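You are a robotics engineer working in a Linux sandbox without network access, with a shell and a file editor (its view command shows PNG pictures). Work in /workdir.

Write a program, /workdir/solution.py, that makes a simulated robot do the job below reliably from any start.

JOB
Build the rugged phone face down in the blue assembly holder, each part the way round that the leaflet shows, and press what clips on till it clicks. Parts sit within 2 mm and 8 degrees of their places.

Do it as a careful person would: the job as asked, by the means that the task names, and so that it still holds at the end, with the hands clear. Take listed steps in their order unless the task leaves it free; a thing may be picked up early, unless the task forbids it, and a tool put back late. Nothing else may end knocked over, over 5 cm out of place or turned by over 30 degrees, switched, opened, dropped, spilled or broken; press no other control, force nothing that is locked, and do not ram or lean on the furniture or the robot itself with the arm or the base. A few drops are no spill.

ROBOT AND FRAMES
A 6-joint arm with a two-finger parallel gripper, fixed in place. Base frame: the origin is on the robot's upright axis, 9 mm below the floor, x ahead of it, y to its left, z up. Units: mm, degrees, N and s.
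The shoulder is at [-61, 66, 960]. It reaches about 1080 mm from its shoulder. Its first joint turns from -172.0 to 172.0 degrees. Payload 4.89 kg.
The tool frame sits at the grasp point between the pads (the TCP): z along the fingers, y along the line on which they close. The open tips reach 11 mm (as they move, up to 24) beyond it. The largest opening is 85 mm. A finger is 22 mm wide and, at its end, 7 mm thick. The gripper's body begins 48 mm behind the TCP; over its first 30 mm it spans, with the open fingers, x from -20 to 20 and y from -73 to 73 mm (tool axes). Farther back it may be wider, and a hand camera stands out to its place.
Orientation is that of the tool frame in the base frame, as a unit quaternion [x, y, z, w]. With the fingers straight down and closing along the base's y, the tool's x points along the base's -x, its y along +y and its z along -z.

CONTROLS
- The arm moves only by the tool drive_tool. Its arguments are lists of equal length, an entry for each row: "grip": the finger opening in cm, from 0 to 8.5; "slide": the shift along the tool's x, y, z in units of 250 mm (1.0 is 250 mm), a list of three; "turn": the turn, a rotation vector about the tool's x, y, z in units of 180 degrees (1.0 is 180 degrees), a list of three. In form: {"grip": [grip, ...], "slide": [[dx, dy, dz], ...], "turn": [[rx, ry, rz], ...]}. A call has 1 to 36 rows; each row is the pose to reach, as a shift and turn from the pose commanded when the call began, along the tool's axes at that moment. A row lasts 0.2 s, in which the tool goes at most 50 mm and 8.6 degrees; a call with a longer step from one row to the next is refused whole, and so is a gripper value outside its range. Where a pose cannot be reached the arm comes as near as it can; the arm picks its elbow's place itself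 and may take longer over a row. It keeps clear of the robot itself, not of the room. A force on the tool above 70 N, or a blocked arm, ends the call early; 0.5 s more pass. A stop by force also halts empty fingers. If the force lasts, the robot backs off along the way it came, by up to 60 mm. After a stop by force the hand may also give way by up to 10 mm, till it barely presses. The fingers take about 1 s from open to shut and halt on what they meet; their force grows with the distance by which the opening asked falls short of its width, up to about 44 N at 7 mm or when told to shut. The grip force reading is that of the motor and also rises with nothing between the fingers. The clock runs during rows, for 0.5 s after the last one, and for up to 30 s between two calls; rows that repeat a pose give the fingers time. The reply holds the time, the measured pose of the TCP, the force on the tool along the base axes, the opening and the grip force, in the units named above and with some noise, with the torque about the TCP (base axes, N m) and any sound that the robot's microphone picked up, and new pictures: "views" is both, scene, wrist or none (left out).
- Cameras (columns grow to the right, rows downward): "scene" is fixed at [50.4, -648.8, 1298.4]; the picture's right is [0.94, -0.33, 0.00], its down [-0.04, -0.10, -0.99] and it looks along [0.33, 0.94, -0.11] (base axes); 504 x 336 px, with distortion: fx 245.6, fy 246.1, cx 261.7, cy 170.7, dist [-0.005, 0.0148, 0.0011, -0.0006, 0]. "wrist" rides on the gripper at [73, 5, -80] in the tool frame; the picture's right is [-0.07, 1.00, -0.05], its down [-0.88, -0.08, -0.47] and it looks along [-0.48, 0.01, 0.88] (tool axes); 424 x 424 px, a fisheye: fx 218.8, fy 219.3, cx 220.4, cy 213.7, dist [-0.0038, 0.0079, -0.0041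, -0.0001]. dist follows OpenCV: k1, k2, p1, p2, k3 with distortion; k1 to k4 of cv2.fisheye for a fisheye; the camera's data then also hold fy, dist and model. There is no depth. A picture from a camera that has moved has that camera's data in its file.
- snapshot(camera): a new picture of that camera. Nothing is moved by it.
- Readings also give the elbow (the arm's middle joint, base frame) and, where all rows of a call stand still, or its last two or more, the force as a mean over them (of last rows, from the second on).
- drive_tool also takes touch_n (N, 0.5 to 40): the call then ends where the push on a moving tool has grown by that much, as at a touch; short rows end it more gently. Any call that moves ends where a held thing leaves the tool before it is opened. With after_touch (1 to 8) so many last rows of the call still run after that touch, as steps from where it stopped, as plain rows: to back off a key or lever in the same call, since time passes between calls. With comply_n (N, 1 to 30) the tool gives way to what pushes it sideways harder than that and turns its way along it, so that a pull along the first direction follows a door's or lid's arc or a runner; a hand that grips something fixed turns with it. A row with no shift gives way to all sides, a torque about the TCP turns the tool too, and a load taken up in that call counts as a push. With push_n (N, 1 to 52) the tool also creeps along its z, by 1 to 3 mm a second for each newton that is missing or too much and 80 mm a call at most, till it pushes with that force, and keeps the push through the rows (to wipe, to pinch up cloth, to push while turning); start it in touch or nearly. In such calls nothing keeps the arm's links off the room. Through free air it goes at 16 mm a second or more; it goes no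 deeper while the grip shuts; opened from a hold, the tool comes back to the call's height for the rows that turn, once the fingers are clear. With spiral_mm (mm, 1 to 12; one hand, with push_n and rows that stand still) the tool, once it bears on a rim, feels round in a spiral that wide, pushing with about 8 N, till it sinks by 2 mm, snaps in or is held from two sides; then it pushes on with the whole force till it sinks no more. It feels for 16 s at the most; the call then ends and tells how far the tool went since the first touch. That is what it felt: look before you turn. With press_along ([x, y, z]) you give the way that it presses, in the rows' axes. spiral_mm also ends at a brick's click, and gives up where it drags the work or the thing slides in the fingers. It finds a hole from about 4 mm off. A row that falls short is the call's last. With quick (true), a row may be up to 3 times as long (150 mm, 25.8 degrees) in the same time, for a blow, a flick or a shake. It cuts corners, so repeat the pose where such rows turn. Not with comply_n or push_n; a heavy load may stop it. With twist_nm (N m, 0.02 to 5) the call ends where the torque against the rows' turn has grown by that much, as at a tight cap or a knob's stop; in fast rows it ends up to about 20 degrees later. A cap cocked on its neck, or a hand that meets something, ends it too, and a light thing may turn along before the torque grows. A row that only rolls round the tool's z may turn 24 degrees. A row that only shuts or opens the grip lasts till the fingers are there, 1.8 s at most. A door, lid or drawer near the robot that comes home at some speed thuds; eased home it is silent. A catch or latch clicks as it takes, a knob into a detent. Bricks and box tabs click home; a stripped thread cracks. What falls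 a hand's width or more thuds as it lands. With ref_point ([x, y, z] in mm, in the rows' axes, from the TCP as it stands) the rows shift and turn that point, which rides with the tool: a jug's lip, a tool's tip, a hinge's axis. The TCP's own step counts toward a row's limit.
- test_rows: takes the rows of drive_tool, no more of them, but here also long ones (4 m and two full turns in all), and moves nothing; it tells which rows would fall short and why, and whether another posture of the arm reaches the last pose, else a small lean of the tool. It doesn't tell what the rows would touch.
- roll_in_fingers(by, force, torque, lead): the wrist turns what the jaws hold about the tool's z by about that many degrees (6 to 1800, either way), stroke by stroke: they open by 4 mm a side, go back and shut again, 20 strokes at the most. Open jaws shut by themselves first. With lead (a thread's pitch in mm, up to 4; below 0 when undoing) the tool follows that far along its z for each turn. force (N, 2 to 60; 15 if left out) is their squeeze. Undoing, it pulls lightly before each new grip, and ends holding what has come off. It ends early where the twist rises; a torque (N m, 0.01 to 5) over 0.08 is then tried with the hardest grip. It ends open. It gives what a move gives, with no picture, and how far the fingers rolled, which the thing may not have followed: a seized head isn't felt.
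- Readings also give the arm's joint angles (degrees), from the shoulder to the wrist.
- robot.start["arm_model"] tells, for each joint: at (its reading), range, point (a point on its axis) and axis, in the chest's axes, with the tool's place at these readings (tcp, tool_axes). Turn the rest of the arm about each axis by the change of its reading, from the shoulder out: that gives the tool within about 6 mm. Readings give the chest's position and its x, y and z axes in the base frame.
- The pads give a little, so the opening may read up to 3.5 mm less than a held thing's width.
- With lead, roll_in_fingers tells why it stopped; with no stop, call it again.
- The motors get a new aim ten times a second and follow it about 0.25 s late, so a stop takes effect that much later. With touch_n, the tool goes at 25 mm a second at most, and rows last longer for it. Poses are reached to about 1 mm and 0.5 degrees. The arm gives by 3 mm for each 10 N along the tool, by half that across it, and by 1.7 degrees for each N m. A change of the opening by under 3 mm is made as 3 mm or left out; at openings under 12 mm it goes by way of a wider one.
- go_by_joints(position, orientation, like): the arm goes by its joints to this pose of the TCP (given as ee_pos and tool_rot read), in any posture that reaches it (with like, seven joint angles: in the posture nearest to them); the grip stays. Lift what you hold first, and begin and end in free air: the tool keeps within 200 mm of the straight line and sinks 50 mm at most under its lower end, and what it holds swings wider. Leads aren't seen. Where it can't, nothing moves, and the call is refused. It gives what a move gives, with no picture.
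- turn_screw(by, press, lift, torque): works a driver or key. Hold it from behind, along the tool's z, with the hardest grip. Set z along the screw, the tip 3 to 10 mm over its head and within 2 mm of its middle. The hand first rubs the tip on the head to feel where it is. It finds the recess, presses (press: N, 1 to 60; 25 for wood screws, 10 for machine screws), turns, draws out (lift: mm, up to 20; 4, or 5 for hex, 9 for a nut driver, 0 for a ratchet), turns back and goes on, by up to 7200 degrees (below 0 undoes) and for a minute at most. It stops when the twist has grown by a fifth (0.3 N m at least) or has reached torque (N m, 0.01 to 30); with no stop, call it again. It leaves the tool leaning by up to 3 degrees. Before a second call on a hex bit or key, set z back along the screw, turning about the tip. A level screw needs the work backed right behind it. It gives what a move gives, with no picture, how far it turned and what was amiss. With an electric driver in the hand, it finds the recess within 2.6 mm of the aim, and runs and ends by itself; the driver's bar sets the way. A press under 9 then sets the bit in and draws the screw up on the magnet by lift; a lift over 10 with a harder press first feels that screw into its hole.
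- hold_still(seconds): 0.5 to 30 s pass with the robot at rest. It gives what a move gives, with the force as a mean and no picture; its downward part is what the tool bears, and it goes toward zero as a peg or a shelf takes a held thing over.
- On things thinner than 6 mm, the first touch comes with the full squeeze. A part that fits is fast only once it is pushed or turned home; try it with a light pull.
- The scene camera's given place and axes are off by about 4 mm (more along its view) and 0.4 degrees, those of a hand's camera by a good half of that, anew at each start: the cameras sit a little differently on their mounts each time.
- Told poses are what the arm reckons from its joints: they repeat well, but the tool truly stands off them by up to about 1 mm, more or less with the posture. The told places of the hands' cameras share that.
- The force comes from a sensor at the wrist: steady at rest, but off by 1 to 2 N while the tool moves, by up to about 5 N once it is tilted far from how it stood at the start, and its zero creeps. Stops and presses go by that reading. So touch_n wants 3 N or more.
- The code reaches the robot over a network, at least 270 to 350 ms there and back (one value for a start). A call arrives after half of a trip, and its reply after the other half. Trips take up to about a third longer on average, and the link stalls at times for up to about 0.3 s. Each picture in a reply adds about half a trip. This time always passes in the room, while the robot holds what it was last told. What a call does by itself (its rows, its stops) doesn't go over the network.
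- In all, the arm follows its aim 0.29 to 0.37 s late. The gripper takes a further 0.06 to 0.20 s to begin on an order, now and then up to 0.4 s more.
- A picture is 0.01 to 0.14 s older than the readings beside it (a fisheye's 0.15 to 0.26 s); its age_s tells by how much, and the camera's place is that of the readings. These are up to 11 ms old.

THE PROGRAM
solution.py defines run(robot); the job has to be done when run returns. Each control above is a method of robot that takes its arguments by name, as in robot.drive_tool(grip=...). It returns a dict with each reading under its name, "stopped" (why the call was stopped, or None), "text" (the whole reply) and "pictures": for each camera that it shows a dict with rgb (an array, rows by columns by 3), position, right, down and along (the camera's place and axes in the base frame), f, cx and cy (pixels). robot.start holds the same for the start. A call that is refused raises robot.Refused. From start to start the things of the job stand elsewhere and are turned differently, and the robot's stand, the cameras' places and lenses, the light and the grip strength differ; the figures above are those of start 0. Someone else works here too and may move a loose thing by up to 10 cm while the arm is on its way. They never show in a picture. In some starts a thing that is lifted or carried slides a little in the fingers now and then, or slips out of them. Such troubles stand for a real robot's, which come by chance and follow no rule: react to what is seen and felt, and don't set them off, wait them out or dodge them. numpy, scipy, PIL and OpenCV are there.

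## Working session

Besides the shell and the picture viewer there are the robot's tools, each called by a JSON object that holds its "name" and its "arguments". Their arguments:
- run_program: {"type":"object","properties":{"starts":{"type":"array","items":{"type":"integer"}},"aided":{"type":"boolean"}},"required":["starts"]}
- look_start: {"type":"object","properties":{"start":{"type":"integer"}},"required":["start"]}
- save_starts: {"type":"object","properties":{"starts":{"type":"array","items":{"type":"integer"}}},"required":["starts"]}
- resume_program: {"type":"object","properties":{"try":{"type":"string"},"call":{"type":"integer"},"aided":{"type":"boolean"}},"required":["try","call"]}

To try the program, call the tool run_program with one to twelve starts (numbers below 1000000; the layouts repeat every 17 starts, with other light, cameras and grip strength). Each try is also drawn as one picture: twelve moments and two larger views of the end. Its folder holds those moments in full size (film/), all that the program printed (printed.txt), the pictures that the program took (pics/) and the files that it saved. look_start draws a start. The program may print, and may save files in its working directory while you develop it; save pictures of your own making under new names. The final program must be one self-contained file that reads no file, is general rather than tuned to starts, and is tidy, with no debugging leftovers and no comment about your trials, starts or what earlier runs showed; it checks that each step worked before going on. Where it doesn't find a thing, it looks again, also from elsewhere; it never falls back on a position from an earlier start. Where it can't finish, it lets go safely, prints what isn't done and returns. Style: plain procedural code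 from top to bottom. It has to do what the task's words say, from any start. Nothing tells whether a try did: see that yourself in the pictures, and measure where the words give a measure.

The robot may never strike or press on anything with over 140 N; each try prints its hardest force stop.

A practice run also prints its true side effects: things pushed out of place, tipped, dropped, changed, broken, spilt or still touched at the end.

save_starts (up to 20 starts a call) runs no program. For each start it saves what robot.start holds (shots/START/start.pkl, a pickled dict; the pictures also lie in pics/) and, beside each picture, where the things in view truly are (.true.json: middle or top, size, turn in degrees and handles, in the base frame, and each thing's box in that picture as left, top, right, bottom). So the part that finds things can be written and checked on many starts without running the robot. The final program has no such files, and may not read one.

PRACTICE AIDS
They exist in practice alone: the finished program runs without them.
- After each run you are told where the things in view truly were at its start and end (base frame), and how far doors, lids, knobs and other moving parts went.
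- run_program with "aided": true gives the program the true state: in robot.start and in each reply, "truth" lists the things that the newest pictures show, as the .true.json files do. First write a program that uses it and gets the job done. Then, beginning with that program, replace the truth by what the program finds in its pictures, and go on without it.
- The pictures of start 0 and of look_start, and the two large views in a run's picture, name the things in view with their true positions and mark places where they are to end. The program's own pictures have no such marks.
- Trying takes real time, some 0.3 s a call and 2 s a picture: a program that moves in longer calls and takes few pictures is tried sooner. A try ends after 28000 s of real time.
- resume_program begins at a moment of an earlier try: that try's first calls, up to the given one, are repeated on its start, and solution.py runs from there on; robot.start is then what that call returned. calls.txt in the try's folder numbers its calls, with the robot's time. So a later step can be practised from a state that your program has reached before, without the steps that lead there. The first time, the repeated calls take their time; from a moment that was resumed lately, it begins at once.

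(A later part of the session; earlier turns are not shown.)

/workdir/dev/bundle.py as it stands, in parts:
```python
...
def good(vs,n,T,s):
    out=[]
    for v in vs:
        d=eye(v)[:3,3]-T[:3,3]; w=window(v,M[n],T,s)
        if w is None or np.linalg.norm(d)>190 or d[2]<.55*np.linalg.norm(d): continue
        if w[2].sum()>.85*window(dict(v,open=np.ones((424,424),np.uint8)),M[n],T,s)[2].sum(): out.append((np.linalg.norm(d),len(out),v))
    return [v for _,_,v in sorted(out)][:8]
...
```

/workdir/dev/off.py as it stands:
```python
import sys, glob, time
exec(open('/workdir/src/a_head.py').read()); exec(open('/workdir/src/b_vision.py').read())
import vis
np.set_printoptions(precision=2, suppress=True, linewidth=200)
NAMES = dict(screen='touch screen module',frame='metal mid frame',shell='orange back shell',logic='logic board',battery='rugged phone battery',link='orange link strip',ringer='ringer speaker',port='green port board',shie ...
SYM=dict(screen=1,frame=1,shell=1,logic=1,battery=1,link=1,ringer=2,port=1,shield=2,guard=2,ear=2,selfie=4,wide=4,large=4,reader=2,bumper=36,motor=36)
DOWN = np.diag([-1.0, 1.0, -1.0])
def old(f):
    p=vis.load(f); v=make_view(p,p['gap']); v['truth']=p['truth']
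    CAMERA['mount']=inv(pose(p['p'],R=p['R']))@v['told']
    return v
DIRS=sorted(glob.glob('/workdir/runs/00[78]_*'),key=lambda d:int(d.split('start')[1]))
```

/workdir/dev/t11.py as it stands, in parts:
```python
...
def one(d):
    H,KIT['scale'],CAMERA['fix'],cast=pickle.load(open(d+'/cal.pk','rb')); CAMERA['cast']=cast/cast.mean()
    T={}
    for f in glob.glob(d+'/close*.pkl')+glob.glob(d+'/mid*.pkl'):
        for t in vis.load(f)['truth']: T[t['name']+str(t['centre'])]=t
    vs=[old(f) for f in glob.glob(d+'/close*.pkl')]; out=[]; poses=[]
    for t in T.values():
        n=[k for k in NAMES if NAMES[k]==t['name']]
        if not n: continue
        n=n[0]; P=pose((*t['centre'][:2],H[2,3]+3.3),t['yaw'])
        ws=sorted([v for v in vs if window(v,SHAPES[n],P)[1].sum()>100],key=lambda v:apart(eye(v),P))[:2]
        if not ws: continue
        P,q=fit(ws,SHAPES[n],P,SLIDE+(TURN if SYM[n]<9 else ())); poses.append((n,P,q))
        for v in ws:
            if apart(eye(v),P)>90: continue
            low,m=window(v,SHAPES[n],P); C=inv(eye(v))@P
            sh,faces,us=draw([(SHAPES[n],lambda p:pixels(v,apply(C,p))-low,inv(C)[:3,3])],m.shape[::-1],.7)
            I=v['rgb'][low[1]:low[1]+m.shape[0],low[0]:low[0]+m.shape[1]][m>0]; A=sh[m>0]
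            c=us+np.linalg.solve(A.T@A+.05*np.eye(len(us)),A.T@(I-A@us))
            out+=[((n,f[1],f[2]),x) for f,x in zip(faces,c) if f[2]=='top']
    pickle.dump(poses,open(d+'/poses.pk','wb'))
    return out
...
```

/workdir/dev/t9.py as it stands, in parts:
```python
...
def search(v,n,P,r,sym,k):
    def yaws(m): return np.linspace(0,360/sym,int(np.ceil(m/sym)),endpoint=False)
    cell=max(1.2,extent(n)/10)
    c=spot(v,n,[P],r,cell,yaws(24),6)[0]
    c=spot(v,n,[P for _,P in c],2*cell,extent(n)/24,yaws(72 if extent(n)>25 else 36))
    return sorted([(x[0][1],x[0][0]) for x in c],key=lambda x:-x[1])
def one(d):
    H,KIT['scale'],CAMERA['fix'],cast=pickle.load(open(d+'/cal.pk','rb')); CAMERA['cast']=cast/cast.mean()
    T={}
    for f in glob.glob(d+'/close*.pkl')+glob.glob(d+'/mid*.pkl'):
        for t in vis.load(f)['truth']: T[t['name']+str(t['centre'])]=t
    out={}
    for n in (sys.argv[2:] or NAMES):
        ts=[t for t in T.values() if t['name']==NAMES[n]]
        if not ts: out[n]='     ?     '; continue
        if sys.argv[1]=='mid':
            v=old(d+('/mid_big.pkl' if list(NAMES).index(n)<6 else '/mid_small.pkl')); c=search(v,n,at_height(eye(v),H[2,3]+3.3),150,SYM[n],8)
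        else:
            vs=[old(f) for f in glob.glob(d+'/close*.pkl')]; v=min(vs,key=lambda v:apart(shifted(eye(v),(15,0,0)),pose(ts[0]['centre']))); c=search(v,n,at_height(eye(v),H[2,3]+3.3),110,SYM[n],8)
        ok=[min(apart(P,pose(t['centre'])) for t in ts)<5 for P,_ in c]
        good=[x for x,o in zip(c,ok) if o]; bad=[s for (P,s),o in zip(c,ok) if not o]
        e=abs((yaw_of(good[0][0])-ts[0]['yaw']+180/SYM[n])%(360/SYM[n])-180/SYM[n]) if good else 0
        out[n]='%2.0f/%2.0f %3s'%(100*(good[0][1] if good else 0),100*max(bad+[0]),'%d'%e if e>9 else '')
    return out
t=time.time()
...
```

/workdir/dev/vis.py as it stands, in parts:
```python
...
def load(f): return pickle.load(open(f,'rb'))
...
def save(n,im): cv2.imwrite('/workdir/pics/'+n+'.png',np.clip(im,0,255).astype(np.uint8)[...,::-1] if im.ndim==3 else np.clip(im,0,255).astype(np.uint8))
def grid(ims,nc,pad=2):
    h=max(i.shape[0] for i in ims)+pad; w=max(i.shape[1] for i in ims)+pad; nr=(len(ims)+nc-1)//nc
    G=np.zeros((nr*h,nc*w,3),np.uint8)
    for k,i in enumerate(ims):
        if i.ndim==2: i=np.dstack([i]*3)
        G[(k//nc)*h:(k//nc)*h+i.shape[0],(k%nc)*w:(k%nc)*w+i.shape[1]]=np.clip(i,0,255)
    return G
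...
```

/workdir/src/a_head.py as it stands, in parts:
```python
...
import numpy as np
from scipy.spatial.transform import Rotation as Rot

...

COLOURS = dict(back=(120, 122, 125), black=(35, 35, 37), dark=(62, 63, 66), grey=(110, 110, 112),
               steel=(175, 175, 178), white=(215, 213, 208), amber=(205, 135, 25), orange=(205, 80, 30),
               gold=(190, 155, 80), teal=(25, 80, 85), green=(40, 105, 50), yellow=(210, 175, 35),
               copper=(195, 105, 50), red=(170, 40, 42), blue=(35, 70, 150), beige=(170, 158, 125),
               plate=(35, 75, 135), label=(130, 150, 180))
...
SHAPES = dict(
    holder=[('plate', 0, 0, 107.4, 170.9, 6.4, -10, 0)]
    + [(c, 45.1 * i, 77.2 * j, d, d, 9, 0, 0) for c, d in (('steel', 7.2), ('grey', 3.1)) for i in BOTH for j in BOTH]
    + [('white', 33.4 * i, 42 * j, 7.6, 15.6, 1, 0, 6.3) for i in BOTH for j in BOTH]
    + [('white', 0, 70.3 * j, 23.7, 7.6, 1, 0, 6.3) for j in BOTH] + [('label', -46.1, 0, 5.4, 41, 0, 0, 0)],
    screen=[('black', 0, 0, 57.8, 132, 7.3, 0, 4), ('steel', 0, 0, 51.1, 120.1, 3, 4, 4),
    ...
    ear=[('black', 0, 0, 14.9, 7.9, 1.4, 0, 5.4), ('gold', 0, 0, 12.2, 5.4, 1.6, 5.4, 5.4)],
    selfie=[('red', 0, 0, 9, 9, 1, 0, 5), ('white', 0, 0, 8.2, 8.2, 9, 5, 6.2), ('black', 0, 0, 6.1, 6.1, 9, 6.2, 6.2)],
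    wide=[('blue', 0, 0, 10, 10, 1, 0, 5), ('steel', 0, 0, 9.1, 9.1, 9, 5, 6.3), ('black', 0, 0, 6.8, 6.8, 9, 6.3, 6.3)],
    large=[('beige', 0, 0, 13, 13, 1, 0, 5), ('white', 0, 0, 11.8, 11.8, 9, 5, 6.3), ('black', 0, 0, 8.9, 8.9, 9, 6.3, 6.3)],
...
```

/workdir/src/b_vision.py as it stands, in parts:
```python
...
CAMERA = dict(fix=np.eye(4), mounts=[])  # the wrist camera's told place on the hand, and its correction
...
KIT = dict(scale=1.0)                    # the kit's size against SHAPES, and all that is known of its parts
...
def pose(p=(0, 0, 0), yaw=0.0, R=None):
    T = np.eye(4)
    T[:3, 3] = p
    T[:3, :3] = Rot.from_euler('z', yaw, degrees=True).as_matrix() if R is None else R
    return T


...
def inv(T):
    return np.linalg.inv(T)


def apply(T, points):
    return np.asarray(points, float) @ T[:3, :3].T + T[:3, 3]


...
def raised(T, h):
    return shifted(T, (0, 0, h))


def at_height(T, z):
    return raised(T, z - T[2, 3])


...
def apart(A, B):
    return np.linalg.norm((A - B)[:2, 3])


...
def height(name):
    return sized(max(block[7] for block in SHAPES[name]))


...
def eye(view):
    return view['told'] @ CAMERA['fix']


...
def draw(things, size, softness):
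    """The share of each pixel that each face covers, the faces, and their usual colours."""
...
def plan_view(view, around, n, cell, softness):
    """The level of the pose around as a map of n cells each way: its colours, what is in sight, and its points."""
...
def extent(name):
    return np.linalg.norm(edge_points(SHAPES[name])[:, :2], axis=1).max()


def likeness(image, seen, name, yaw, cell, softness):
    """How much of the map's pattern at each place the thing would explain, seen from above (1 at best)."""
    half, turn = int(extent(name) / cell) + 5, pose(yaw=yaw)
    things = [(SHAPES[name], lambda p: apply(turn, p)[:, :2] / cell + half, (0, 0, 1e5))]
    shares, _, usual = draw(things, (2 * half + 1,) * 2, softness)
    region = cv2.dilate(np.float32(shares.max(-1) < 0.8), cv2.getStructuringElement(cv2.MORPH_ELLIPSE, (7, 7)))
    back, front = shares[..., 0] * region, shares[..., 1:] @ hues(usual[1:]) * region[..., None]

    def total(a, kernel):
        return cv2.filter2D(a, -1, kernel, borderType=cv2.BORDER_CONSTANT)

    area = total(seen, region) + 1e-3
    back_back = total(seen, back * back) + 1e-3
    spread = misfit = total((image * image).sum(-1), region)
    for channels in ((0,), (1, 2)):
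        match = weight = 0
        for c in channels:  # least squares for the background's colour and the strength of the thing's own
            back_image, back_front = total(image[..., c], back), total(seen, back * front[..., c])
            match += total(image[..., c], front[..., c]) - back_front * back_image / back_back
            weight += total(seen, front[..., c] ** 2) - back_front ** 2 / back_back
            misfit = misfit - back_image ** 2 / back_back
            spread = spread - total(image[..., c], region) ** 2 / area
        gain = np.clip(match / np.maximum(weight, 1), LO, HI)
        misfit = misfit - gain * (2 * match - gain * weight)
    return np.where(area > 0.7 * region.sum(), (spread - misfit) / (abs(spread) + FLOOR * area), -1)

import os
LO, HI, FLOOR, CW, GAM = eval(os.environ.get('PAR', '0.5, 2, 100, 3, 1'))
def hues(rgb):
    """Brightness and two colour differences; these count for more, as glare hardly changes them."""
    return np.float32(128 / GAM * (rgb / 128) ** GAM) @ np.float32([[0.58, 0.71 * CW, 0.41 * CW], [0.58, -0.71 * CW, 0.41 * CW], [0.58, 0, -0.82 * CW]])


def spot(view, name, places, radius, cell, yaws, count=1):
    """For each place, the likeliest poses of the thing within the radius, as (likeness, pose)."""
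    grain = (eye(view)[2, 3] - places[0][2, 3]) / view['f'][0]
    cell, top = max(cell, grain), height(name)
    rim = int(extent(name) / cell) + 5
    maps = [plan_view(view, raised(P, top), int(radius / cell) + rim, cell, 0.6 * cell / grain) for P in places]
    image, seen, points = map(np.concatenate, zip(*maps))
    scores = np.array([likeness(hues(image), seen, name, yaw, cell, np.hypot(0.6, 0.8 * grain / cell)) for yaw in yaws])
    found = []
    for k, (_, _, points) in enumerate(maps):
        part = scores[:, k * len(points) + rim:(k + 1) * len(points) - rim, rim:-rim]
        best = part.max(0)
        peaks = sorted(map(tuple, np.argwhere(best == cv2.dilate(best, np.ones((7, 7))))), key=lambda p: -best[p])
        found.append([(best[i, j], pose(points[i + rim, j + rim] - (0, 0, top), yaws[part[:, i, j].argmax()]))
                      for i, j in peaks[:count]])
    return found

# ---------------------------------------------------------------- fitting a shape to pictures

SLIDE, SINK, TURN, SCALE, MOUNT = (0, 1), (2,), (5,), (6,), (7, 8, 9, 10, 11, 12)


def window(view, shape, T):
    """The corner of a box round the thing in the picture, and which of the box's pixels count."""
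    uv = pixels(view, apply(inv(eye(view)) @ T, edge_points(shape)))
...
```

```bash
cd /workdir/src; python3 - <<'E'
s=open('a_head.py').read()
old=s[s.index("COLOURS = "):s.index("SHADES")]
s=s.replace(old,'''COLOURS = dict(back=(112, 113, 116), black=(38, 38, 38), dark=(56, 56, 57), grey=(90, 90, 90),
               steel=(150, 150, 150), white=(200, 198, 195), amber=(160, 103, 38), orange=(165, 72, 42),
               gold=(175, 140, 78), teal=(45, 70, 72), green=(58, 92, 62), yellow=(190, 155, 42),
               copper=(150, 87, 48), red=(150, 65, 62), blue=(48, 73, 130), beige=(150, 140, 117),
               plate=(35, 75, 135), label=(130, 150, 180))
''')
open('a_head.py','w').write(s)
s=open('b_vision.py').read()
s=s.replace("    spread = misfit = total((image * image).sum(-1), region)\n","    misfit = total((image * image).sum(-1), region)\n    strength = 0\n")
s=s.replace("            spread = spread - total(image[..., c], region) ** 2 / area\n","")
s=s.replace("        misfit = misfit - gain * (2 * match - gain * weight)\n","        misfit = misfit - gain * (2 * match - gain * weight)\n        strength += gain ** 2 * (shares @ hues(usual))[region > 0][:, channels].var(0).sum()\n")
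s=s.replace("(spread - misfit) / (abs(spread) + FLOOR * area), -1)","1 - (misfit + FLOOR * area) / (np.minimum(abs(spread), CAP * strength * area) + FLOOR * area), -1)")
s=s.replace("    strength = 0\n","    spread, strength = misfit - (total(image, region) ** 2).sum(-1) / area, 0\n")
s=s.replace("LO, HI, FLOOR, CW, GAM = eval(os.environ.get('PAR', '0.5, 2, 100, 3, 1'))","LO, HI, FLOOR, CW, GAM, CAP, SOFT = eval(os.environ.get('PAR', '0.6, 1.8, 100, 3, 1, 2, 0.9'))")
s=s.replace("cell, 0.6 * cell / grain) for","cell, SOFT * cell / grain) for").replace("np.hypot(0.6, 0.8 * grain / cell)","np.hypot(SOFT, 0.7 * grain / cell)")
open('b_vision.py','w').write(s)
s=open('../dev/t9.py').read()
s=s.replace("        ok=[min(","        if not any(abs((at_height(eye(v),0)-pose(t['centre']))[:2,3]).max()<(150 if sys.argv[1]=='mid' else 110) and plan_view(v,pose(t['centre']),3,extent(n)/5,1)[1].mean()>.9 for t in ts): out[n]='-'; continue\n        ok=[min(")
s=s.replace("cell=max(1.2,extent(n)/10)","cell=max(1.2,extent(n)/14)").replace("yaws(24)","yaws(36 if extent(n)>25 else 16)")
open('../dev/t9.py','w').write(s)
E
cd ../dev; export OMP_NUM_THREADS=1 OPENBLAS_NUM_THREADS=1; A="frame logic link ringer guard ear selfie wide large reader bumper motor"; python3 t9.py mid $A 2>&1 | tail -19;  python3 t9.py close $A 2>&1 | tail -19
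```

```text
frame|30/13|8/ 0|0/31|15/19|14/43|0/ 5|16/24|9/23|0/18|0/17|0/ 6
logic|-|-|-|-|-|-|-|-|-|-|-
link|-|-|-|-|90/47|-|-|-|-|-|-
ringer|-4/ 0|19/ 0|18/ 0|0/ 0|0/ 0|2/ 0|17/ 0|-1/ 0|12/ 9|-4/ 0|16/ 4
guard|45/ 0|0/ 0|23/ 0|18/ 0|0/ 0|67/ 7|21/ 0|66/ 0|20/ 2|0/ 0|72/15
ear|91/64|89/62|90/59|90/56|87/53|92/50|88/65|85/63|87/56|87/57|60/42
selfie|49/18|9/36|73/32|15/34|50/34|42/ 7|0/27|21/ 0|20/16|18/41|19/21
wide|66/55|31/61|50/54|0/53|31/42|46/51|0/54|49/36|28/54|25/63|56/66
large|-|55/74|49/71|41/74|45/72|0/75|15/67|65/69|49/74  36|55/77|-
reader|81/69|78/71|87/62|0/67|80/63|86/66|80/70|67/69|67/58|73/68|90/52
bumper|85/79|73/89|80/83|88/86|83/84|79/84|78/86|82/83|90/70|?|92/86
motor|89/56|94/56|85/53|75/57|90/51|83/58|90/61|89/47|79/50|90/56|67/59
88.09053707122803
frame|36/ 9|40/ 0|47/ 0|27/ 5|20/22|40/16|23/11|31/ 0|0/17|31/ 0|23/24
logic|56/35|-|-|-|-|70/18|-|-|67/44|-|73/11
link|89/48|0/77|-|92/44|83/46|80/55|80/50|56/31 179|77/45|-|74/48
ringer|0/ 0|0/ 0|-|59/ 0|65/ 5|67/ 0|46/15|67/ 0|56/15|0/ 0|63/ 0
guard|67/ 0|8/ 0|-|64/ 6|74/ 1|70/ 0|64/ 2|48/ 0|78/ 4|45/ 0|80/ 0
ear|83/37|73/55|84/59|83/57|84/29|81/52|66/40|78/56|77/ 0|81/58|86/17
selfie|54/ 0|36/37|-|41/ 0|43/21|69/11|30/ 0|47/ 0|39/ 0|28/ 0|24/ 0
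wide|70/10|70/21|40/17|72/30|76/ 0|79/17|68/33|58/ 1|75/12|51/ 6|68/ 0
large|73/ 0|63/ 0|-|58/63|64/ 0|66/ 0|62/75|56/ 0|61/36|55/75|59/55
reader|89/43|79/ 0|91/ 7|77/48|87/43|87/ 0|85/29|86/ 0|80/30|70/ 5|91/46
bumper|86/49|-|61/22|84/81|78/58|64/71|76/78|-|81/37|?|71/79
motor|92/26|90/27|-|89/58|89/50|89/ 0|89/26|90/30|91/42|89/35|92/48
77.512202501297
```

```bash
cd /workdir/src; python3 - <<'E'
s=open('b_vision.py').read()
old=s[s.index("def likeness("):s.index("def spot(view")]
new='''import os
GA, GO, WH, HU, LAM, NO, SOFT, CW, MARG = eval(os.environ.get('PAR', '.25, .2, 12, 4, .012, 1500, .7, 2, 4'))
def likeness(image, seen, name, yaw, cell, softness):
    """How well the thing, seen from above, would explain the map at each place (1 at best)."""
    half, turn = int(extent(name) / cell) + 6, pose(yaw=yaw)
    things = [(SHAPES[name], lambda p: apply(turn, p)[:, :2] / cell + half, (0, 0, 1e5))]
    shares, faces, _ = draw(things, (2 * half + 1,) * 2, softness)
    colours = sorted({colour for _, colour, _ in faces}, key='back'.__ne__)
    shares = shares @ np.float32([[colour == c for c in colours] for _, colour, _ in faces])
    region = cv2.dilate(np.float32(shares.max(-1) < 0.8), cv2.getStructuringElement(cv2.MORPH_ELLIPSE, (2 * MARG + 1,) * 2))
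    # Light and glare change each colour's brightness freely, but hardly its hue. The background may have any colour.
    usual = np.array([COLOURS[c] for c in colours], float)
    doubt = block_diag(1e5 * np.eye(3), *[np.outer(c, c) * GO ** 2 + WH ** 2 + (HU + 0.06 * np.ptp(c)) ** 2 * np.eye(3) for c in usual[1:]])
    vivid = np.kron(np.eye(len(colours)), VIVID)
    trust = LAM * inv(vivid @ (doubt + np.outer(usual, usual) * GA ** 2) @ vivid)
    usual, image, area = vivid @ usual.ravel(), image @ VIVID, region.sum()

    def total(a, kernel):
        return cv2.filter2D(a, -1, kernel * region, borderType=cv2.BORDER_CONSTANT)

    overlap = np.kron(shares[region > 0].T @ shares[region > 0], np.eye(3))
    sums = np.dstack([total(image, shares[..., k]) for k in range(len(colours))])
    change = (sums - overlap @ usual) @ inv(overlap + NO * area * trust)
    power = total((image * image).sum(-1), 1) + 100 * area
    misfit = power - ((usual + change) * (2 * sums - (usual + change) @ overlap)).sum(-1)
    spread = power - (total(image, 1) ** 2).sum(-1) / area
    return np.where(total(seen, 1) > 0.99 * area, 1 - misfit / spread - (change @ trust * change).sum(-1), -1)

VIVID = np.float32(CW * np.eye(3) - (CW - 1) / 3)

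'''
s=s.replace(old,new).replace("likeness(hues(image)","likeness(image").replace("int(extent(name) / cell) + 5","int(extent(name) / cell) + 6")
open('b_vision.py','w').write(s)
s=open('a_head.py').read()
s=s.replace("from scipy.spatial","from scipy.linalg import block_diag\nfrom scipy.spatial")
open('a_head.py','w').write(s)
s=open('../dev/t9.py').read()
s=s.replace("max()<(150 if","max()<(R0 if").replace(",150,SYM",",R0,SYM").replace("        if sys.argv[1]=='mid':","        R0=230 if n in('logic','link','battery') else 150\n        if sys.argv[1]=='mid':").replace("extent(n)/5,1)[1].mean()>.9","extent(n)/4+1,1)[1].mean()>.99")
open('../dev/t9.py','w').write(s)
E
cd ../dev; export OMP_NUM_THREADS=1 OPENBLAS_NUM_THREADS=1; python3 t9.py mid 2>&1 | tail -19;  python3 t9.py close 2>&1 | tail -15
```

```text
screen|84/ 5|64/ 2|0/ 0|81/20|75/ 9|84/10|0/11|72/ 3|75/20|68/11|81/ 2
frame|39/ 4|-|0/16|28/36|29/ 8|41/11|30/ 3|18/26|36/33|0/29|17/ 5
shell|73/ 4|-|43/ 0|59/20|53/13|71/ 0|48/ 0|-|62/15|-|72/ 0
logic|-|-|-|-|-|-|-|-|-|-|-
battery|-|-|-|-|-|84/12|-|-|-|-|75/ 0
link|-|-|-|-|-|-|-|-|-|-|-
ringer|45/43|55/29|57/45|0/49|50/46|53/53|40/52|58/32|63/45|47/41|58/51
port|75/28|39/42|63/37|73/46|71/40|62/37|79/52|49/32|68/41|42/36|37/42
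shield|85/ 7|73/11|81/22|78/16|82/ 9|87/22|81/13|81/13|80/23|72/24|74/39
guard|53/14|0/17|35/ 6|37/19|0/10|69/22|35/15|66/12|32/21|0/21|71/22
ear|84/57|73/69|84/68|85/62|81/71|87/63|81/69|71/62|76/75|76/64|58/55
selfie|56/78|0/80|75/77|0/80|60/77|44/76|0/77|0/77|0/80|45/83  42|0/82
wide|74/82|35/83|51/80|29/83|33/80|49/76|0/81|52/80|0/82|0/87|70/85
large|-|56/82|-|41/85|48/82|0/79|42/80|63/80|50/82  36|56/85  23|-
reader|76/78|69/78|-|0/81|71/82|82/78|74/78|0/78|68/80|0/79|74/79
bumper|85/79|67/87|78/82|87/85|82/83|79/83|78/84|80/81|90/59|?|92/83
motor|78/74|90/76|70/71|55/78|72/74|61/75|85/75|84/71|66/80|76/77|30/81
200.94225120544434
logic|61/46|-|-|-|-|70/45|-|-|69/43|-|74/45
battery|86/56|-|-|-|78/53|88/50|65/38|-|76/57|-|76/44
link|80/45|-|-|82/26|76/41|68/50|71/45|39/29 179|64/37|-|54/35
ringer|55/13|0/12|-|75/37|77/22|60/34|54/39|60/26|74/32|51/22|76/31
port|84/48|50/39|-|83/50|80/39|66/38|87/59|75/31|78/45|56/34|71/36
shield|87/14|77/ 6|-|79/27|82/ 9|85/12|80/27|76/22|83/18|71/20|83/31
guard|71/23|63/44|-|66/43|77/30|74/27|65/37|-|80/30|-|82/33
ear|75/41|63/46|76/59|75/65|79/53|79/42|64/61|66/54|66/63|74/43|79/59
selfie|56/33|32/66|-|42/72|50/60|68/49|0/71|41/57|39/67|15/55|35/61
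wide|71/34|68/19|40/48|70/70|74/37|70/64|65/68|55/21|70/63|29/20|65/61
large|76/39|64/21|-|60/78|67/46|68/15|72/71|54/17|60/66|60/73|56/75
reader|88/65|69/23|90/20|76/69|84/53|83/68|79/49|79/25|79/71|57/22|89/54
bumper|86/50|-|63/22|85/67|77/59|65/53|76/71|-|81/43|?|72/74
motor|81/50|83/52|-|82/73|83/71|81/75|83/46|81/46|86/73|74/77|81/76
157.42478728294373
```

```bash
cd /workdir/src; python3 - <<'E'
s=open('b_vision.py').read()
old=s[s.index("import os\nGA"):s.index("def spot(view")]
new='''import os
LO, HI, FLOOR, CW, SOFT, MARG, GL = eval(os.environ.get('PAR', '0.6, 1.8, 60, 4, 0.9, 5, 70'))
def hues(rgb):
    """Brightness and two colour differences; these count for more, as glare hardly changes them."""
    return rgb @ np.float32([[0.58, 0.71 * CW, 0.41 * CW], [0.58, -0.71 * CW, 0.41 * CW], [0.58, 0, -0.82 * CW]])


def likeness(image, seen, name, yaw, cell, softness):
    """How much of the map's pattern at each place the thing would explain, seen from above (1 at best)."""
    half, turn = int(extent(name) / cell) + 6, pose(yaw=yaw)
    things = [(SHAPES[name], lambda p: apply(turn, p)[:, :2] / cell + half, (0, 0, 1e5))]
    shares, _, usual = draw(things, (2 * half + 1,) * 2, softness)
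    region = cv2.dilate(np.float32(shares.max(-1) < 0.8), cv2.getStructuringElement(cv2.MORPH_ELLIPSE, (2 * MARG + 1,) * 2))

    def total(a, kernel):
        return cv2.filter2D(a, -1, np.float32(kernel), borderType=cv2.BORDER_CONSTANT)

    # Least squares for the background's colour, then for the strength of the hues, the brightness and the glare.
    area, back = region.sum(), shares[..., 0] * region / np.linalg.norm(shares[..., 0] * region)
    patterns = np.moveaxis(np.dstack([shares[..., 1:] @ hues(usual[1:]), 1.73 * (1 - shares[..., 0])]), 2, 0) * region
    light, red, yellow, glare = [p - back * (p * back).sum() for p in patterns]
    power = total((image * image).sum(-1), region) + FLOOR * area
    misfit = power - (total(image, back) ** 2).sum(-1)
    match, weight = total(image[..., 1], red) + total(image[..., 2], yellow), (red ** 2 + yellow ** 2).sum() + 1
    gain = np.clip(match / weight, LO, HI)
    misfit -= gain * (2 * match - gain * weight)
    lit, hazy, haze = total(image[..., 0], light), total(image[..., 0], glare), 0
    ll, lg, gg = (light * light).sum(), (light * glare).sum(), (glare * glare).sum()
    for _ in range(3):
        gain = np.clip((lit - haze * lg) / ll, LO, HI)
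        haze = np.clip((hazy - gain * lg) / gg, 0, GL)
    misfit -= gain * (2 * lit - gain * ll) + haze * (2 * hazy - haze * gg - 2 * gain * lg)
    spread = power - (total(image, region) ** 2).sum(-1) / area
    return np.where(total(seen, region) > 0.98 * area, 1 - misfit / spread, -1)


'''
s=s.replace(old,new).replace("likeness(image, seen, name, yaw, cell, np","likeness(hues(image), seen, name, yaw, cell, np")
open('b_vision.py','w').write(s)
s=open('../dev/t9.py').read()
s=s.replace("        ok=[min(","        c=[(P,x) for P,x in c if (abs((inv(H)@P)[:2,3])>(60,92)).any()]\n        ok=[min(")
s=s.replace("bad=[s for (P,s),o in zip(c,ok) if not o]","bad=[s for (P,s),o in zip(c,ok) if not o]; B=[P for (P,s),o in zip(c,ok) if not o]; who=[k[:3] for k in NAMES for t in T.values() if B and t['name']==NAMES[k] and apart(B[0],pose(t['centre']))<extent(k)]")
s=s.replace("'%d'%e if e>9 else '')","('y%d'%e if e>12 else '')+((who+['x'])[0] if bad and max(bad)>(good[0][1] if good else 0)-.1 else ''))")
open('../dev/t9.py','w').write(s)
E
cd ../dev; export OMP_NUM_THREADS=1 OPENBLAS_NUM_THREADS=1; A="ringer port guard ear selfie wide large reader bumper motor"; python3 t9.py mid $A 2>&1 | tail -19;  python3 t9.py close $A 2>&1 | tail -15
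```

```text
ringer|34/34 gua|49/30|51/37|25/35   x|35/42   x|53/34|44/39 rea|52/37|57/45|42/37   x|54/57 rea
port|83/27|61/26|76/29|80/29|77/31|69/34|83/31|66/26|77/30|56/15|57/35
guard|54/ 0|0/12   x|29/ 8|27/ 5|0/ 7   x|68/ 7|25/ 5|71/ 8|24/17 gua|0/ 8   x|75/11
ear|94/72|91/70|93/68|92/67|89/63|95/64|90/73|89/70|90/63|89/68|69/58
selfie|65/75 bum|0/78   x|79/74   x|46/73   x|65/74 bum|61/75   x|0/61   x|42/80   x|42/77 bum|45/84   x|50/79 bum
wide|72/85 bum|41/87   x|55/83   x|39/82   x|44/80   x|53/78   x|31/76   x|55/86   x|33/83 bum|0/89   x|68/86   x
large|-|59/79   x|-|40/82   x|43/83 bum|39/79   x|38/74 bum|64/84 bum|50/82 bum|42/85   x|-
reader|83/77 ear|78/76 mot|-|0/77 ear|80/73 ear|87/75|81/78 ear|73/74 mot|73/70 ear|76/76 ear|90/60
bumper|87/81   x|69/89   x|81/85   x|89/87   x|85/85   x|81/86   x|80/86   x|83/85   x|91/46|?|92/86   x
motor|90/58|95/62|86/54|78/63|92/58|86/63|92/60|91/57|83/57|91/63|73/65 rea
29.61412000656128
ringer|45/11|0/16 gua|-|63/31|64/ 8|60/30|47/29|65/29|61/29|40/30 gua|72/28
port|86/31|68/32|-|81/35|81/35|72/14|80/38|81/31|81/36|69/26|81/23
guard|70/25|31/27 lar|-|70/ 1|76/ 8|73/14|70/ 6|-|81/12|-|85/24
ear|88/53|81/51|88/68|88/56|87/46|87/54|76/55|83/62|83/10|86/54|90/41
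selfie|67/ 9|47/37 lar|-|53/ 6|60/16|79/45|44/ 0|53/11|54/24|45/46 lar|56/ 8
wide|74/14|73/ 8|34/19|76/60|78/ 4|81/18|74/42|64/12|79/42|55/ 7|72/40
large|76/31|65/ 8|-|58/70 bum|65/19|65/ 8|68/48|52/11|57/51 bum|53/66 gua|59/64 bum
reader|90/53|83/ 0|93/ 9|80/56|90/50|85/16|87/48|89/11|85/46|72/ 5|93/57
bumper|88/57|-|64/51|87/34|80/62|69/59|80/76   x|-|84/32|?|76/67 lar
motor|93/34|93/33|-|91/65|91/57|91/11|91/35|93/35|92/44|91/39|93/53
24.779283046722412
```

```bash
cd /workdir/src; python3 - <<'E'
s=open('a_head.py').read()
s=s.replace("('black', 0, 0, 6.1, 6.1, 9, 6.2, 6.2)]","('dark', 0, 0, 5.8, 5.8, 9, 6.2, 6.2),\n            ('white', 0, 0, 1.8, 1.8, 9, 6.2, 6.2)]")
s=s.replace("('steel', 0, 0, 9.1, 9.1, 9, 5, 6.3), ('black', 0, 0, 6.8, 6.8, 9, 6.3, 6.3)]","('steel', 0, 0, 9.1, 9.1, 9, 5, 6.3), ('black', 0, 0, 6.6, 6.6, 9, 6.3, 6.3),\n          ('white', 0, 0, 1.8, 1.8, 9, 6.3, 6.3)]")
open('a_head.py','w').write(s)
E
cd ../dev; cat > t12.py <<'E'
# confusion at true places
from off import *
import pickle, collections
from multiprocessing import Pool
cv2.setNumThreads(1)
N=['ringer','port','shield','guard','ear','selfie','wide','large','reader','bumper','motor']
def one(d):
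    H,KIT['scale'],CAMERA['fix'],cast=pickle.load(open(d+'/cal.pk','rb')); CAMERA['cast']=cast/cast.mean()
    ps=[(n,P) for n,P,q in pickle.load(open(d+'/poses.pk','rb')) if n in N]; out=[]
    for f in (['mid_small'] if sys.argv[1]=='mid' else ['close%d'%k for k in range(4)]):
        v=old(d+'/%s.pkl'%f); qs=[(n,P) for n,P in ps if apart(P,eye(v))<(200 if sys.argv[1]=='mid' else 60)]
        if not qs: continue
        S=np.array([[x[0][0] for x in spot(v,n,[P for _,P in qs],3,extent(n)/24,np.linspace(0,360/SYM[n],int(np.ceil(24/SYM[n])),endpoint=False))] for n in N]).T
        out+=[(n,s) for (n,P),s in zip(qs,S) if s[N.index(n)]>-1]
    return out
with Pool(2) as p: R=sum(p.map(one,DIRS),[])
for i,n in enumerate(N):
    own=np.array([s[i] for m,s in R if m==n]); mar=np.array([s[i]-np.delete(s,i).max() for m,s in R if m==n])
    oth=[(s[i]-np.delete(s,i).max(),m) for m,s in R if m!=n]; w=[N[np.argmax(s)] for m,s in R if m==n and np.argmax(s)!=i]
    print(n,len(own),'own %.2f %.2f margin %.2f %.2f'%(own.min(),np.median(own),mar.min(),np.median(mar)),'other %.2f %s'%max((s[i],m) for m,s in R if m!=n),'margin %.2f %s'%max(oth),dict(collections.Counter(w)))
E
export OMP_NUM_THREADS=1 OPENBLAS_NUM_THREADS=1; python3 t12.py mid; python3 t12.py close
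cat > t10.py <<'E'
from off import *
import pickle
ims=[]
N=['selfie','wide','large','ringer']
for n in N:
  for d in DIRS:
    H,KIT['scale'],CAMERA['fix'],cast=pickle.load(open(d+'/cal.pk','rb')); CAMERA['cast']=cast/cast.mean()
    P=[P for m,P,q in pickle.load(open(d+'/poses.pk','rb')) if m==n][0]
    v=min([old(f) for f in glob.glob(d+'/close*.pkl')],key=lambda v:apart(eye(v),P))
    ims.append(plan_view(v,raised(P,height(n)),62,extent(n)/52,.1)[0])
  sh,_,us=draw([(SHAPES[n],lambda p:p[:,1::-1]/(extent(n)/52)+62,(0,0,1e5))],(125,125),.45/(extent(n)/52)); ims.append(sh@us)
vis.save('a',vis.grid(ims,12))
E
python3 t10.py
```

```text
ringer 10 own 0.26 0.44 margin 0.11 0.21 other 0.57 reader margin 0.09 guard {}
port 11 own 0.56 0.73 margin 0.56 0.64 other 0.16 ear margin -0.36 guard {}
shield 11 own 0.87 0.91 margin 0.68 0.84 other -0.01 reader margin -0.87 reader {}
guard 10 own -0.16 0.28 margin -0.22 0.16 other 0.08 ringer margin -0.33 ringer {'ringer': 3}
ear 11 own 0.69 0.92 margin 0.08 0.16 other 0.72 motor margin -0.11 motor {}
selfie 10 own 0.33 0.54 margin -0.12 0.15 other 0.78 bumper margin -0.00 reader {'reader': 1}
wide 11 own 0.32 0.48 margin 0.21 0.32 other 0.86 bumper margin 0.01 bumper {}
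large 8 own 0.35 0.45 margin -0.00 0.06 other 0.84 bumper margin 0.03 bumper {'bumper': 1}
reader 10 own 0.26 0.80 margin 0.00 0.37 other 0.78 ear margin 0.12 selfie {}
bumper 17 own 0.78 0.83 margin -0.05 0.04 other 0.50 wide margin 0.00 large {'large': 2, 'wide': 1}
motor 10 own 0.73 0.89 margin 0.11 0.17 other 0.64 ear margin -0.23 reader {}
ringer 10 own 0.27 0.56 margin 0.10 0.33 other 0.29 reader margin -0.34 guard {}
port 12 own 0.59 0.75 margin 0.21 0.58 other 0.10 ear margin -0.71 guard {}
shield 13 own 0.83 0.90 margin 0.98 1.04 other -0.15 port margin -0.91 port {}
guard 17 own 0.17 0.66 margin 0.11 0.59 other 0.20 ringer margin -0.10 ringer {}
ear 12 own 0.78 0.86 margin 0.31 0.36 other 0.57 motor margin -0.36 motor {}
selfie 9 own 0.45 0.52 margin 0.02 0.53 other 0.35 bumper margin -0.42 bumper {}
wide 10 own 0.49 0.76 margin 0.37 0.64 other 0.65 bumper margin -0.12 bumper {}
large 8 own 0.53 0.63 margin -0.06 0.15 other 0.69 bumper margin -0.04 bumper {'bumper': 2}
reader 11 own 0.71 0.89 margin 0.36 0.63 other 0.58 ear margin -0.02 selfie {}
bumper 19 own 0.64 0.79 margin 0.04 0.24 other 0.70 large margin 0.06 large {}
motor 9 own 0.91 0.93 margin 0.36 0.42 other 0.41 ear margin -0.40 reader {}Traceback (most recent call last):
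  File "/workdir/dev/t10.py", line 8, in <module>
    P=[P for m,P,q in pickle.load(open(d+'/poses.pk','rb')) if m==n][0]
      ~~~~~~~~~~~~~~~~~~~~~~~~~~~~~~~~~~~~~~~~~~~~~~~~~~~~~~~~~~~~~~^^^
IndexError: list index out of range
```

View /workdir/pics/a.png

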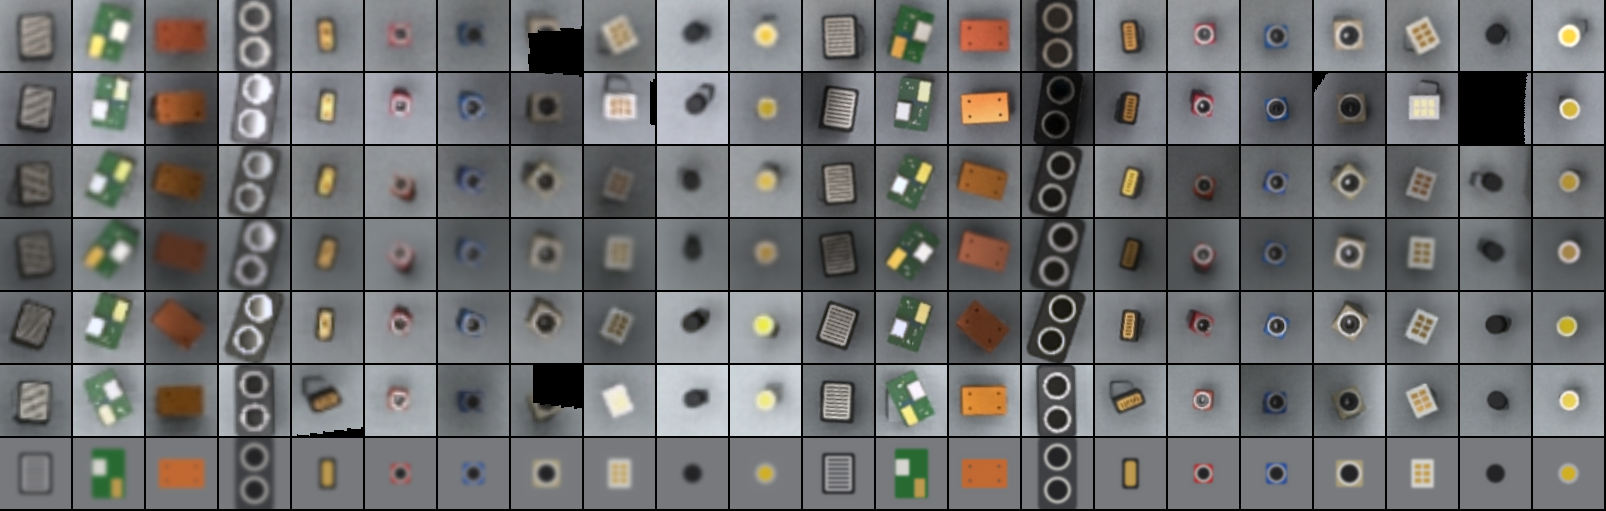

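```bash
cd /workdir/src; python3 - <<'E'
s=open('b_vision.py').read()
old=s[s.index("import os\nLO"):s.index("def spot(view")]
new='''import os
LO, HI, FY, FC, SOFT, MARG, GL, REL = eval(os.environ.get('PAR', '0.6, 1.8, 40, 5, 0.7, 4, 70, 0.6'))
def hues(rgb):
    """Brightness, redness and yellowness."""
    return rgb @ np.float32([[0.58, 0.71, 0.41], [0.58, -0.71, 0.41], [0.58, 0, -0.82]])


def likeness(image, seen, name, yaw, cell, softness):
    """How much of the map's pattern at each place the thing would explain, seen from above (1 at best)."""
    half, turn = int(extent(name) / cell) + 6, pose(yaw=yaw)
    things = [(SHAPES[name], lambda p: apply(turn, p)[:, :2] / cell + half, (0, 0, 1e5))]
    shares, _, usual = draw(things, (2 * half + 1,) * 2, softness)
    region = cv2.dilate(np.float32(shares.max(-1) < 0.8), cv2.getStructuringElement(cv2.MORPH_ELLIPSE, (2 * MARG + 1,) * 2))

    def total(a, kernel):
        return cv2.filter2D(a, -1, np.float32(kernel), borderType=cv2.BORDER_CONSTANT)

    # Least squares for the background's colour, then for the strength of the hues, the brightness and the glare.
    area, norm = region.sum(), np.linalg.norm(shares[..., 0] * region)
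    back = shares[..., 0] * region / norm
    patterns = np.moveaxis(np.dstack([shares[..., 1:] @ hues(usual[1:]), 1.73 * (1 - shares[..., 0])]), 2, 0) * region
    light, red, yellow, glare = [p - back * (p * back).sum() for p in patterns]
    power, ground = total(image * image, region) + area * np.float32((FY, FC, FC)), total(image, back)
    misfit, spread = power - ground ** 2, power - total(image, region) ** 2 / area
    match, weight = total(image[..., 1], red) + total(image[..., 2], yellow), (red ** 2 + yellow ** 2).sum() + 1
    gain = np.clip(match / weight, LO, HI)
    hue_misfit = misfit[..., 1:].sum(-1) - gain * (2 * match - gain * weight)
    lit, hazy, haze = total(image[..., 0], light), total(image[..., 0], glare), 0
    ll, lg, gg = (light * light).sum(), (light * glare).sum(), (glare * glare).sum()
    least = np.maximum(LO, REL * (ground[..., 0] - (patterns[0] * back).sum()) / norm / 195)
    for _ in range(3):
        gain = np.clip((lit - haze * lg) / ll, least, HI)
        haze = np.clip((hazy - gain * lg) / gg, 0, GL * (name != 'bumper'))
    light_misfit = misfit[..., 0] - gain * (2 * lit - gain * ll) - haze * (2 * hazy - haze * gg - 2 * gain * lg)
    left = light_misfit / spread[..., 0] * hue_misfit / spread[..., 1:].sum(-1)
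    return np.where(total(seen, region) > 0.98 * area, 1 - left, -1)


'''
s=s.replace(old,new)
open('b_vision.py','w').write(s)
E
cd ../dev; sed -i "s/^N=\['ringer','port','shield',/N=['ringer',/" t12.py; export OMP_NUM_THREADS=1 OPENBLAS_NUM_THREADS=1; python3 t12.py mid; python3 t12.py close
```

```text
ringer 10 own 0.37 0.54 margin 0.24 0.43 other 0.74 reader margin 0.23 guard {}
guard 10 own -0.47 0.36 margin -0.23 0.24 other 0.11 ringer margin -0.44 ringer {'ringer': 3}
ear 11 own 0.94 0.97 margin 0.08 0.23 other 0.81 motor margin -0.16 motor {}
selfie 10 own 0.51 0.71 margin 0.01 0.33 other 0.81 motor margin -0.17 reader {}
wide 11 own 0.44 0.64 margin 0.22 0.55 other 0.75 bumper margin -0.17 bumper {}
large 8 own 0.56 0.69 margin 0.08 0.15 other 0.80 bumper margin -0.16 bumper {}
reader 10 own 0.26 0.94 margin 0.11 0.35 other 0.86 ear margin -0.01 selfie {}
bumper 17 own 0.80 0.86 margin 0.16 0.19 other 0.66 large margin -0.08 large {}
motor 10 own 0.89 0.98 margin 0.14 0.25 other 0.79 reader margin -0.18 reader {}
ringer 10 own 0.24 0.58 margin 0.00 0.75 other 0.41 reader margin -0.40 guard {}
guard 17 own 0.20 0.74 margin 0.18 0.67 other 0.23 ringer margin -0.00 ringer {}
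ear 12 own 0.92 0.97 margin 0.36 0.46 other 0.67 motor margin -0.32 motor {}
selfie 9 own 0.60 0.76 margin 0.33 0.77 other 0.75 motor margin -0.24 motor {}
wide 10 own 0.79 0.91 margin 0.41 0.70 other 0.61 motor margin -0.38 motor {}
large 8 own 0.83 0.86 margin -0.04 0.06 other 0.28 bumper margin -0.57 selfie {'bumper': 2}
reader 11 own 0.93 0.98 margin 0.34 0.63 other 0.66 motor margin -0.33 selfie {}
bumper 19 own 0.64 0.82 margin 0.58 0.87 other 0.88 large margin 0.04 large {}
motor 9 own 0.97 0.99 margin 0.24 0.47 other 0.54 reader margin -0.45 reader {}
```

```bash
cd /workdir/dev; export OMP_NUM_THREADS=1 OPENBLAS_NUM_THREADS=1; for P in "0.6,1.8,40,5,1.0,4,0,0.6" "0.6,1.8,40,5,1.0,4,70,0.6"; do PAR=$P python3 t12.py mid | cut -d'o' -f1-9 | awk '{printf "%s %s %s %s; ",$1,$4,$5,$7}'; echo;  PAR=$P python3 t12.py close | awk '{printf "%s %s %s %s; ",$1,$4,$5,$7}'; echo; PAR=$P python3 t9.py mid frame guard bumper | head -3; done
```

```text
ringer 0.35 0.53 0.09; guard -0.89 0.32 -0.68; ear 0.94 0.97 0.05; selfie 0.56 0.74 0.04; wide 0.45 0.65 0.20; large 0.40 0.69 0.08; reader 0.24 0.94 -0.07; bumper 0.84 0.88 0.10; motor 0.89 0.98 0.10; 
ringer 0.29 0.62 0.16; guard 0.23 0.74 0.20; ear 0.92 0.97 0.30; selfie 0.59 0.75 0.29; wide 0.79 0.91 0.36; large 0.80 0.83 -0.05; reader 0.94 0.98 0.40; bumper 0.66 0.84 0.42; motor 0.98 0.99 0.16; 
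frame|11/ 0|-|0/ 0 scr|8/57   x|7/ 0|0/ 1   x|-1/ 0 scr|0/42   x|10/58   x|-2/47   x|0/ 0   x
guard|74/ 0|0/ 0   x|31/ 0|26/ 0|0/ 0|76/11|28/ 0|82/ 2|34/16|-23/ 9 rin|87/ 8
bumper|87/81   x|79/93   x|84/88   x|92/90   x|87/88   x|86/91   x|86/90   x|88/90   x|94/57|?|95/88   x
ringer 0.35 0.53 0.09; guard -0.46 0.33 -0.26; ear 0.94 0.97 0.05; selfie 0.56 0.74 0.04; wide 0.45 0.65 0.20; large 0.52 0.70 0.08; reader 0.24 0.94 -0.07; bumper 0.84 0.88 0.10; motor 0.89 0.98 0.10; 
ringer 0.29 0.62 -0.04; guard 0.23 0.74 0.20; ear 0.92 0.97 0.30; selfie 0.59 0.75 0.29; wide 0.79 0.91 0.36; large 0.82 0.85 -0.05; reader 0.94 0.98 0.30; bumper 0.66 0.84 0.42; motor 0.98 0.99 0.15; 
frame|18/ 2|-|0/ 8 scr|12/58   x|15/ 4|0/ 5   x|6/ 4 scr|0/42   x|19/58   x|0/48   x|0/ 0 bat
guard|75/ 0|0/12   x|34/ 3|29/ 0|0/ 0   x|76/21|30/ 0|83/10|34/22|1/23 rin|87/20
bumper|87/81   x|79/93   x|84/88   x|92/90   x|87/88   x|86/91   x|86/90   x|88/90   x|94/57|?|95/88   x
```

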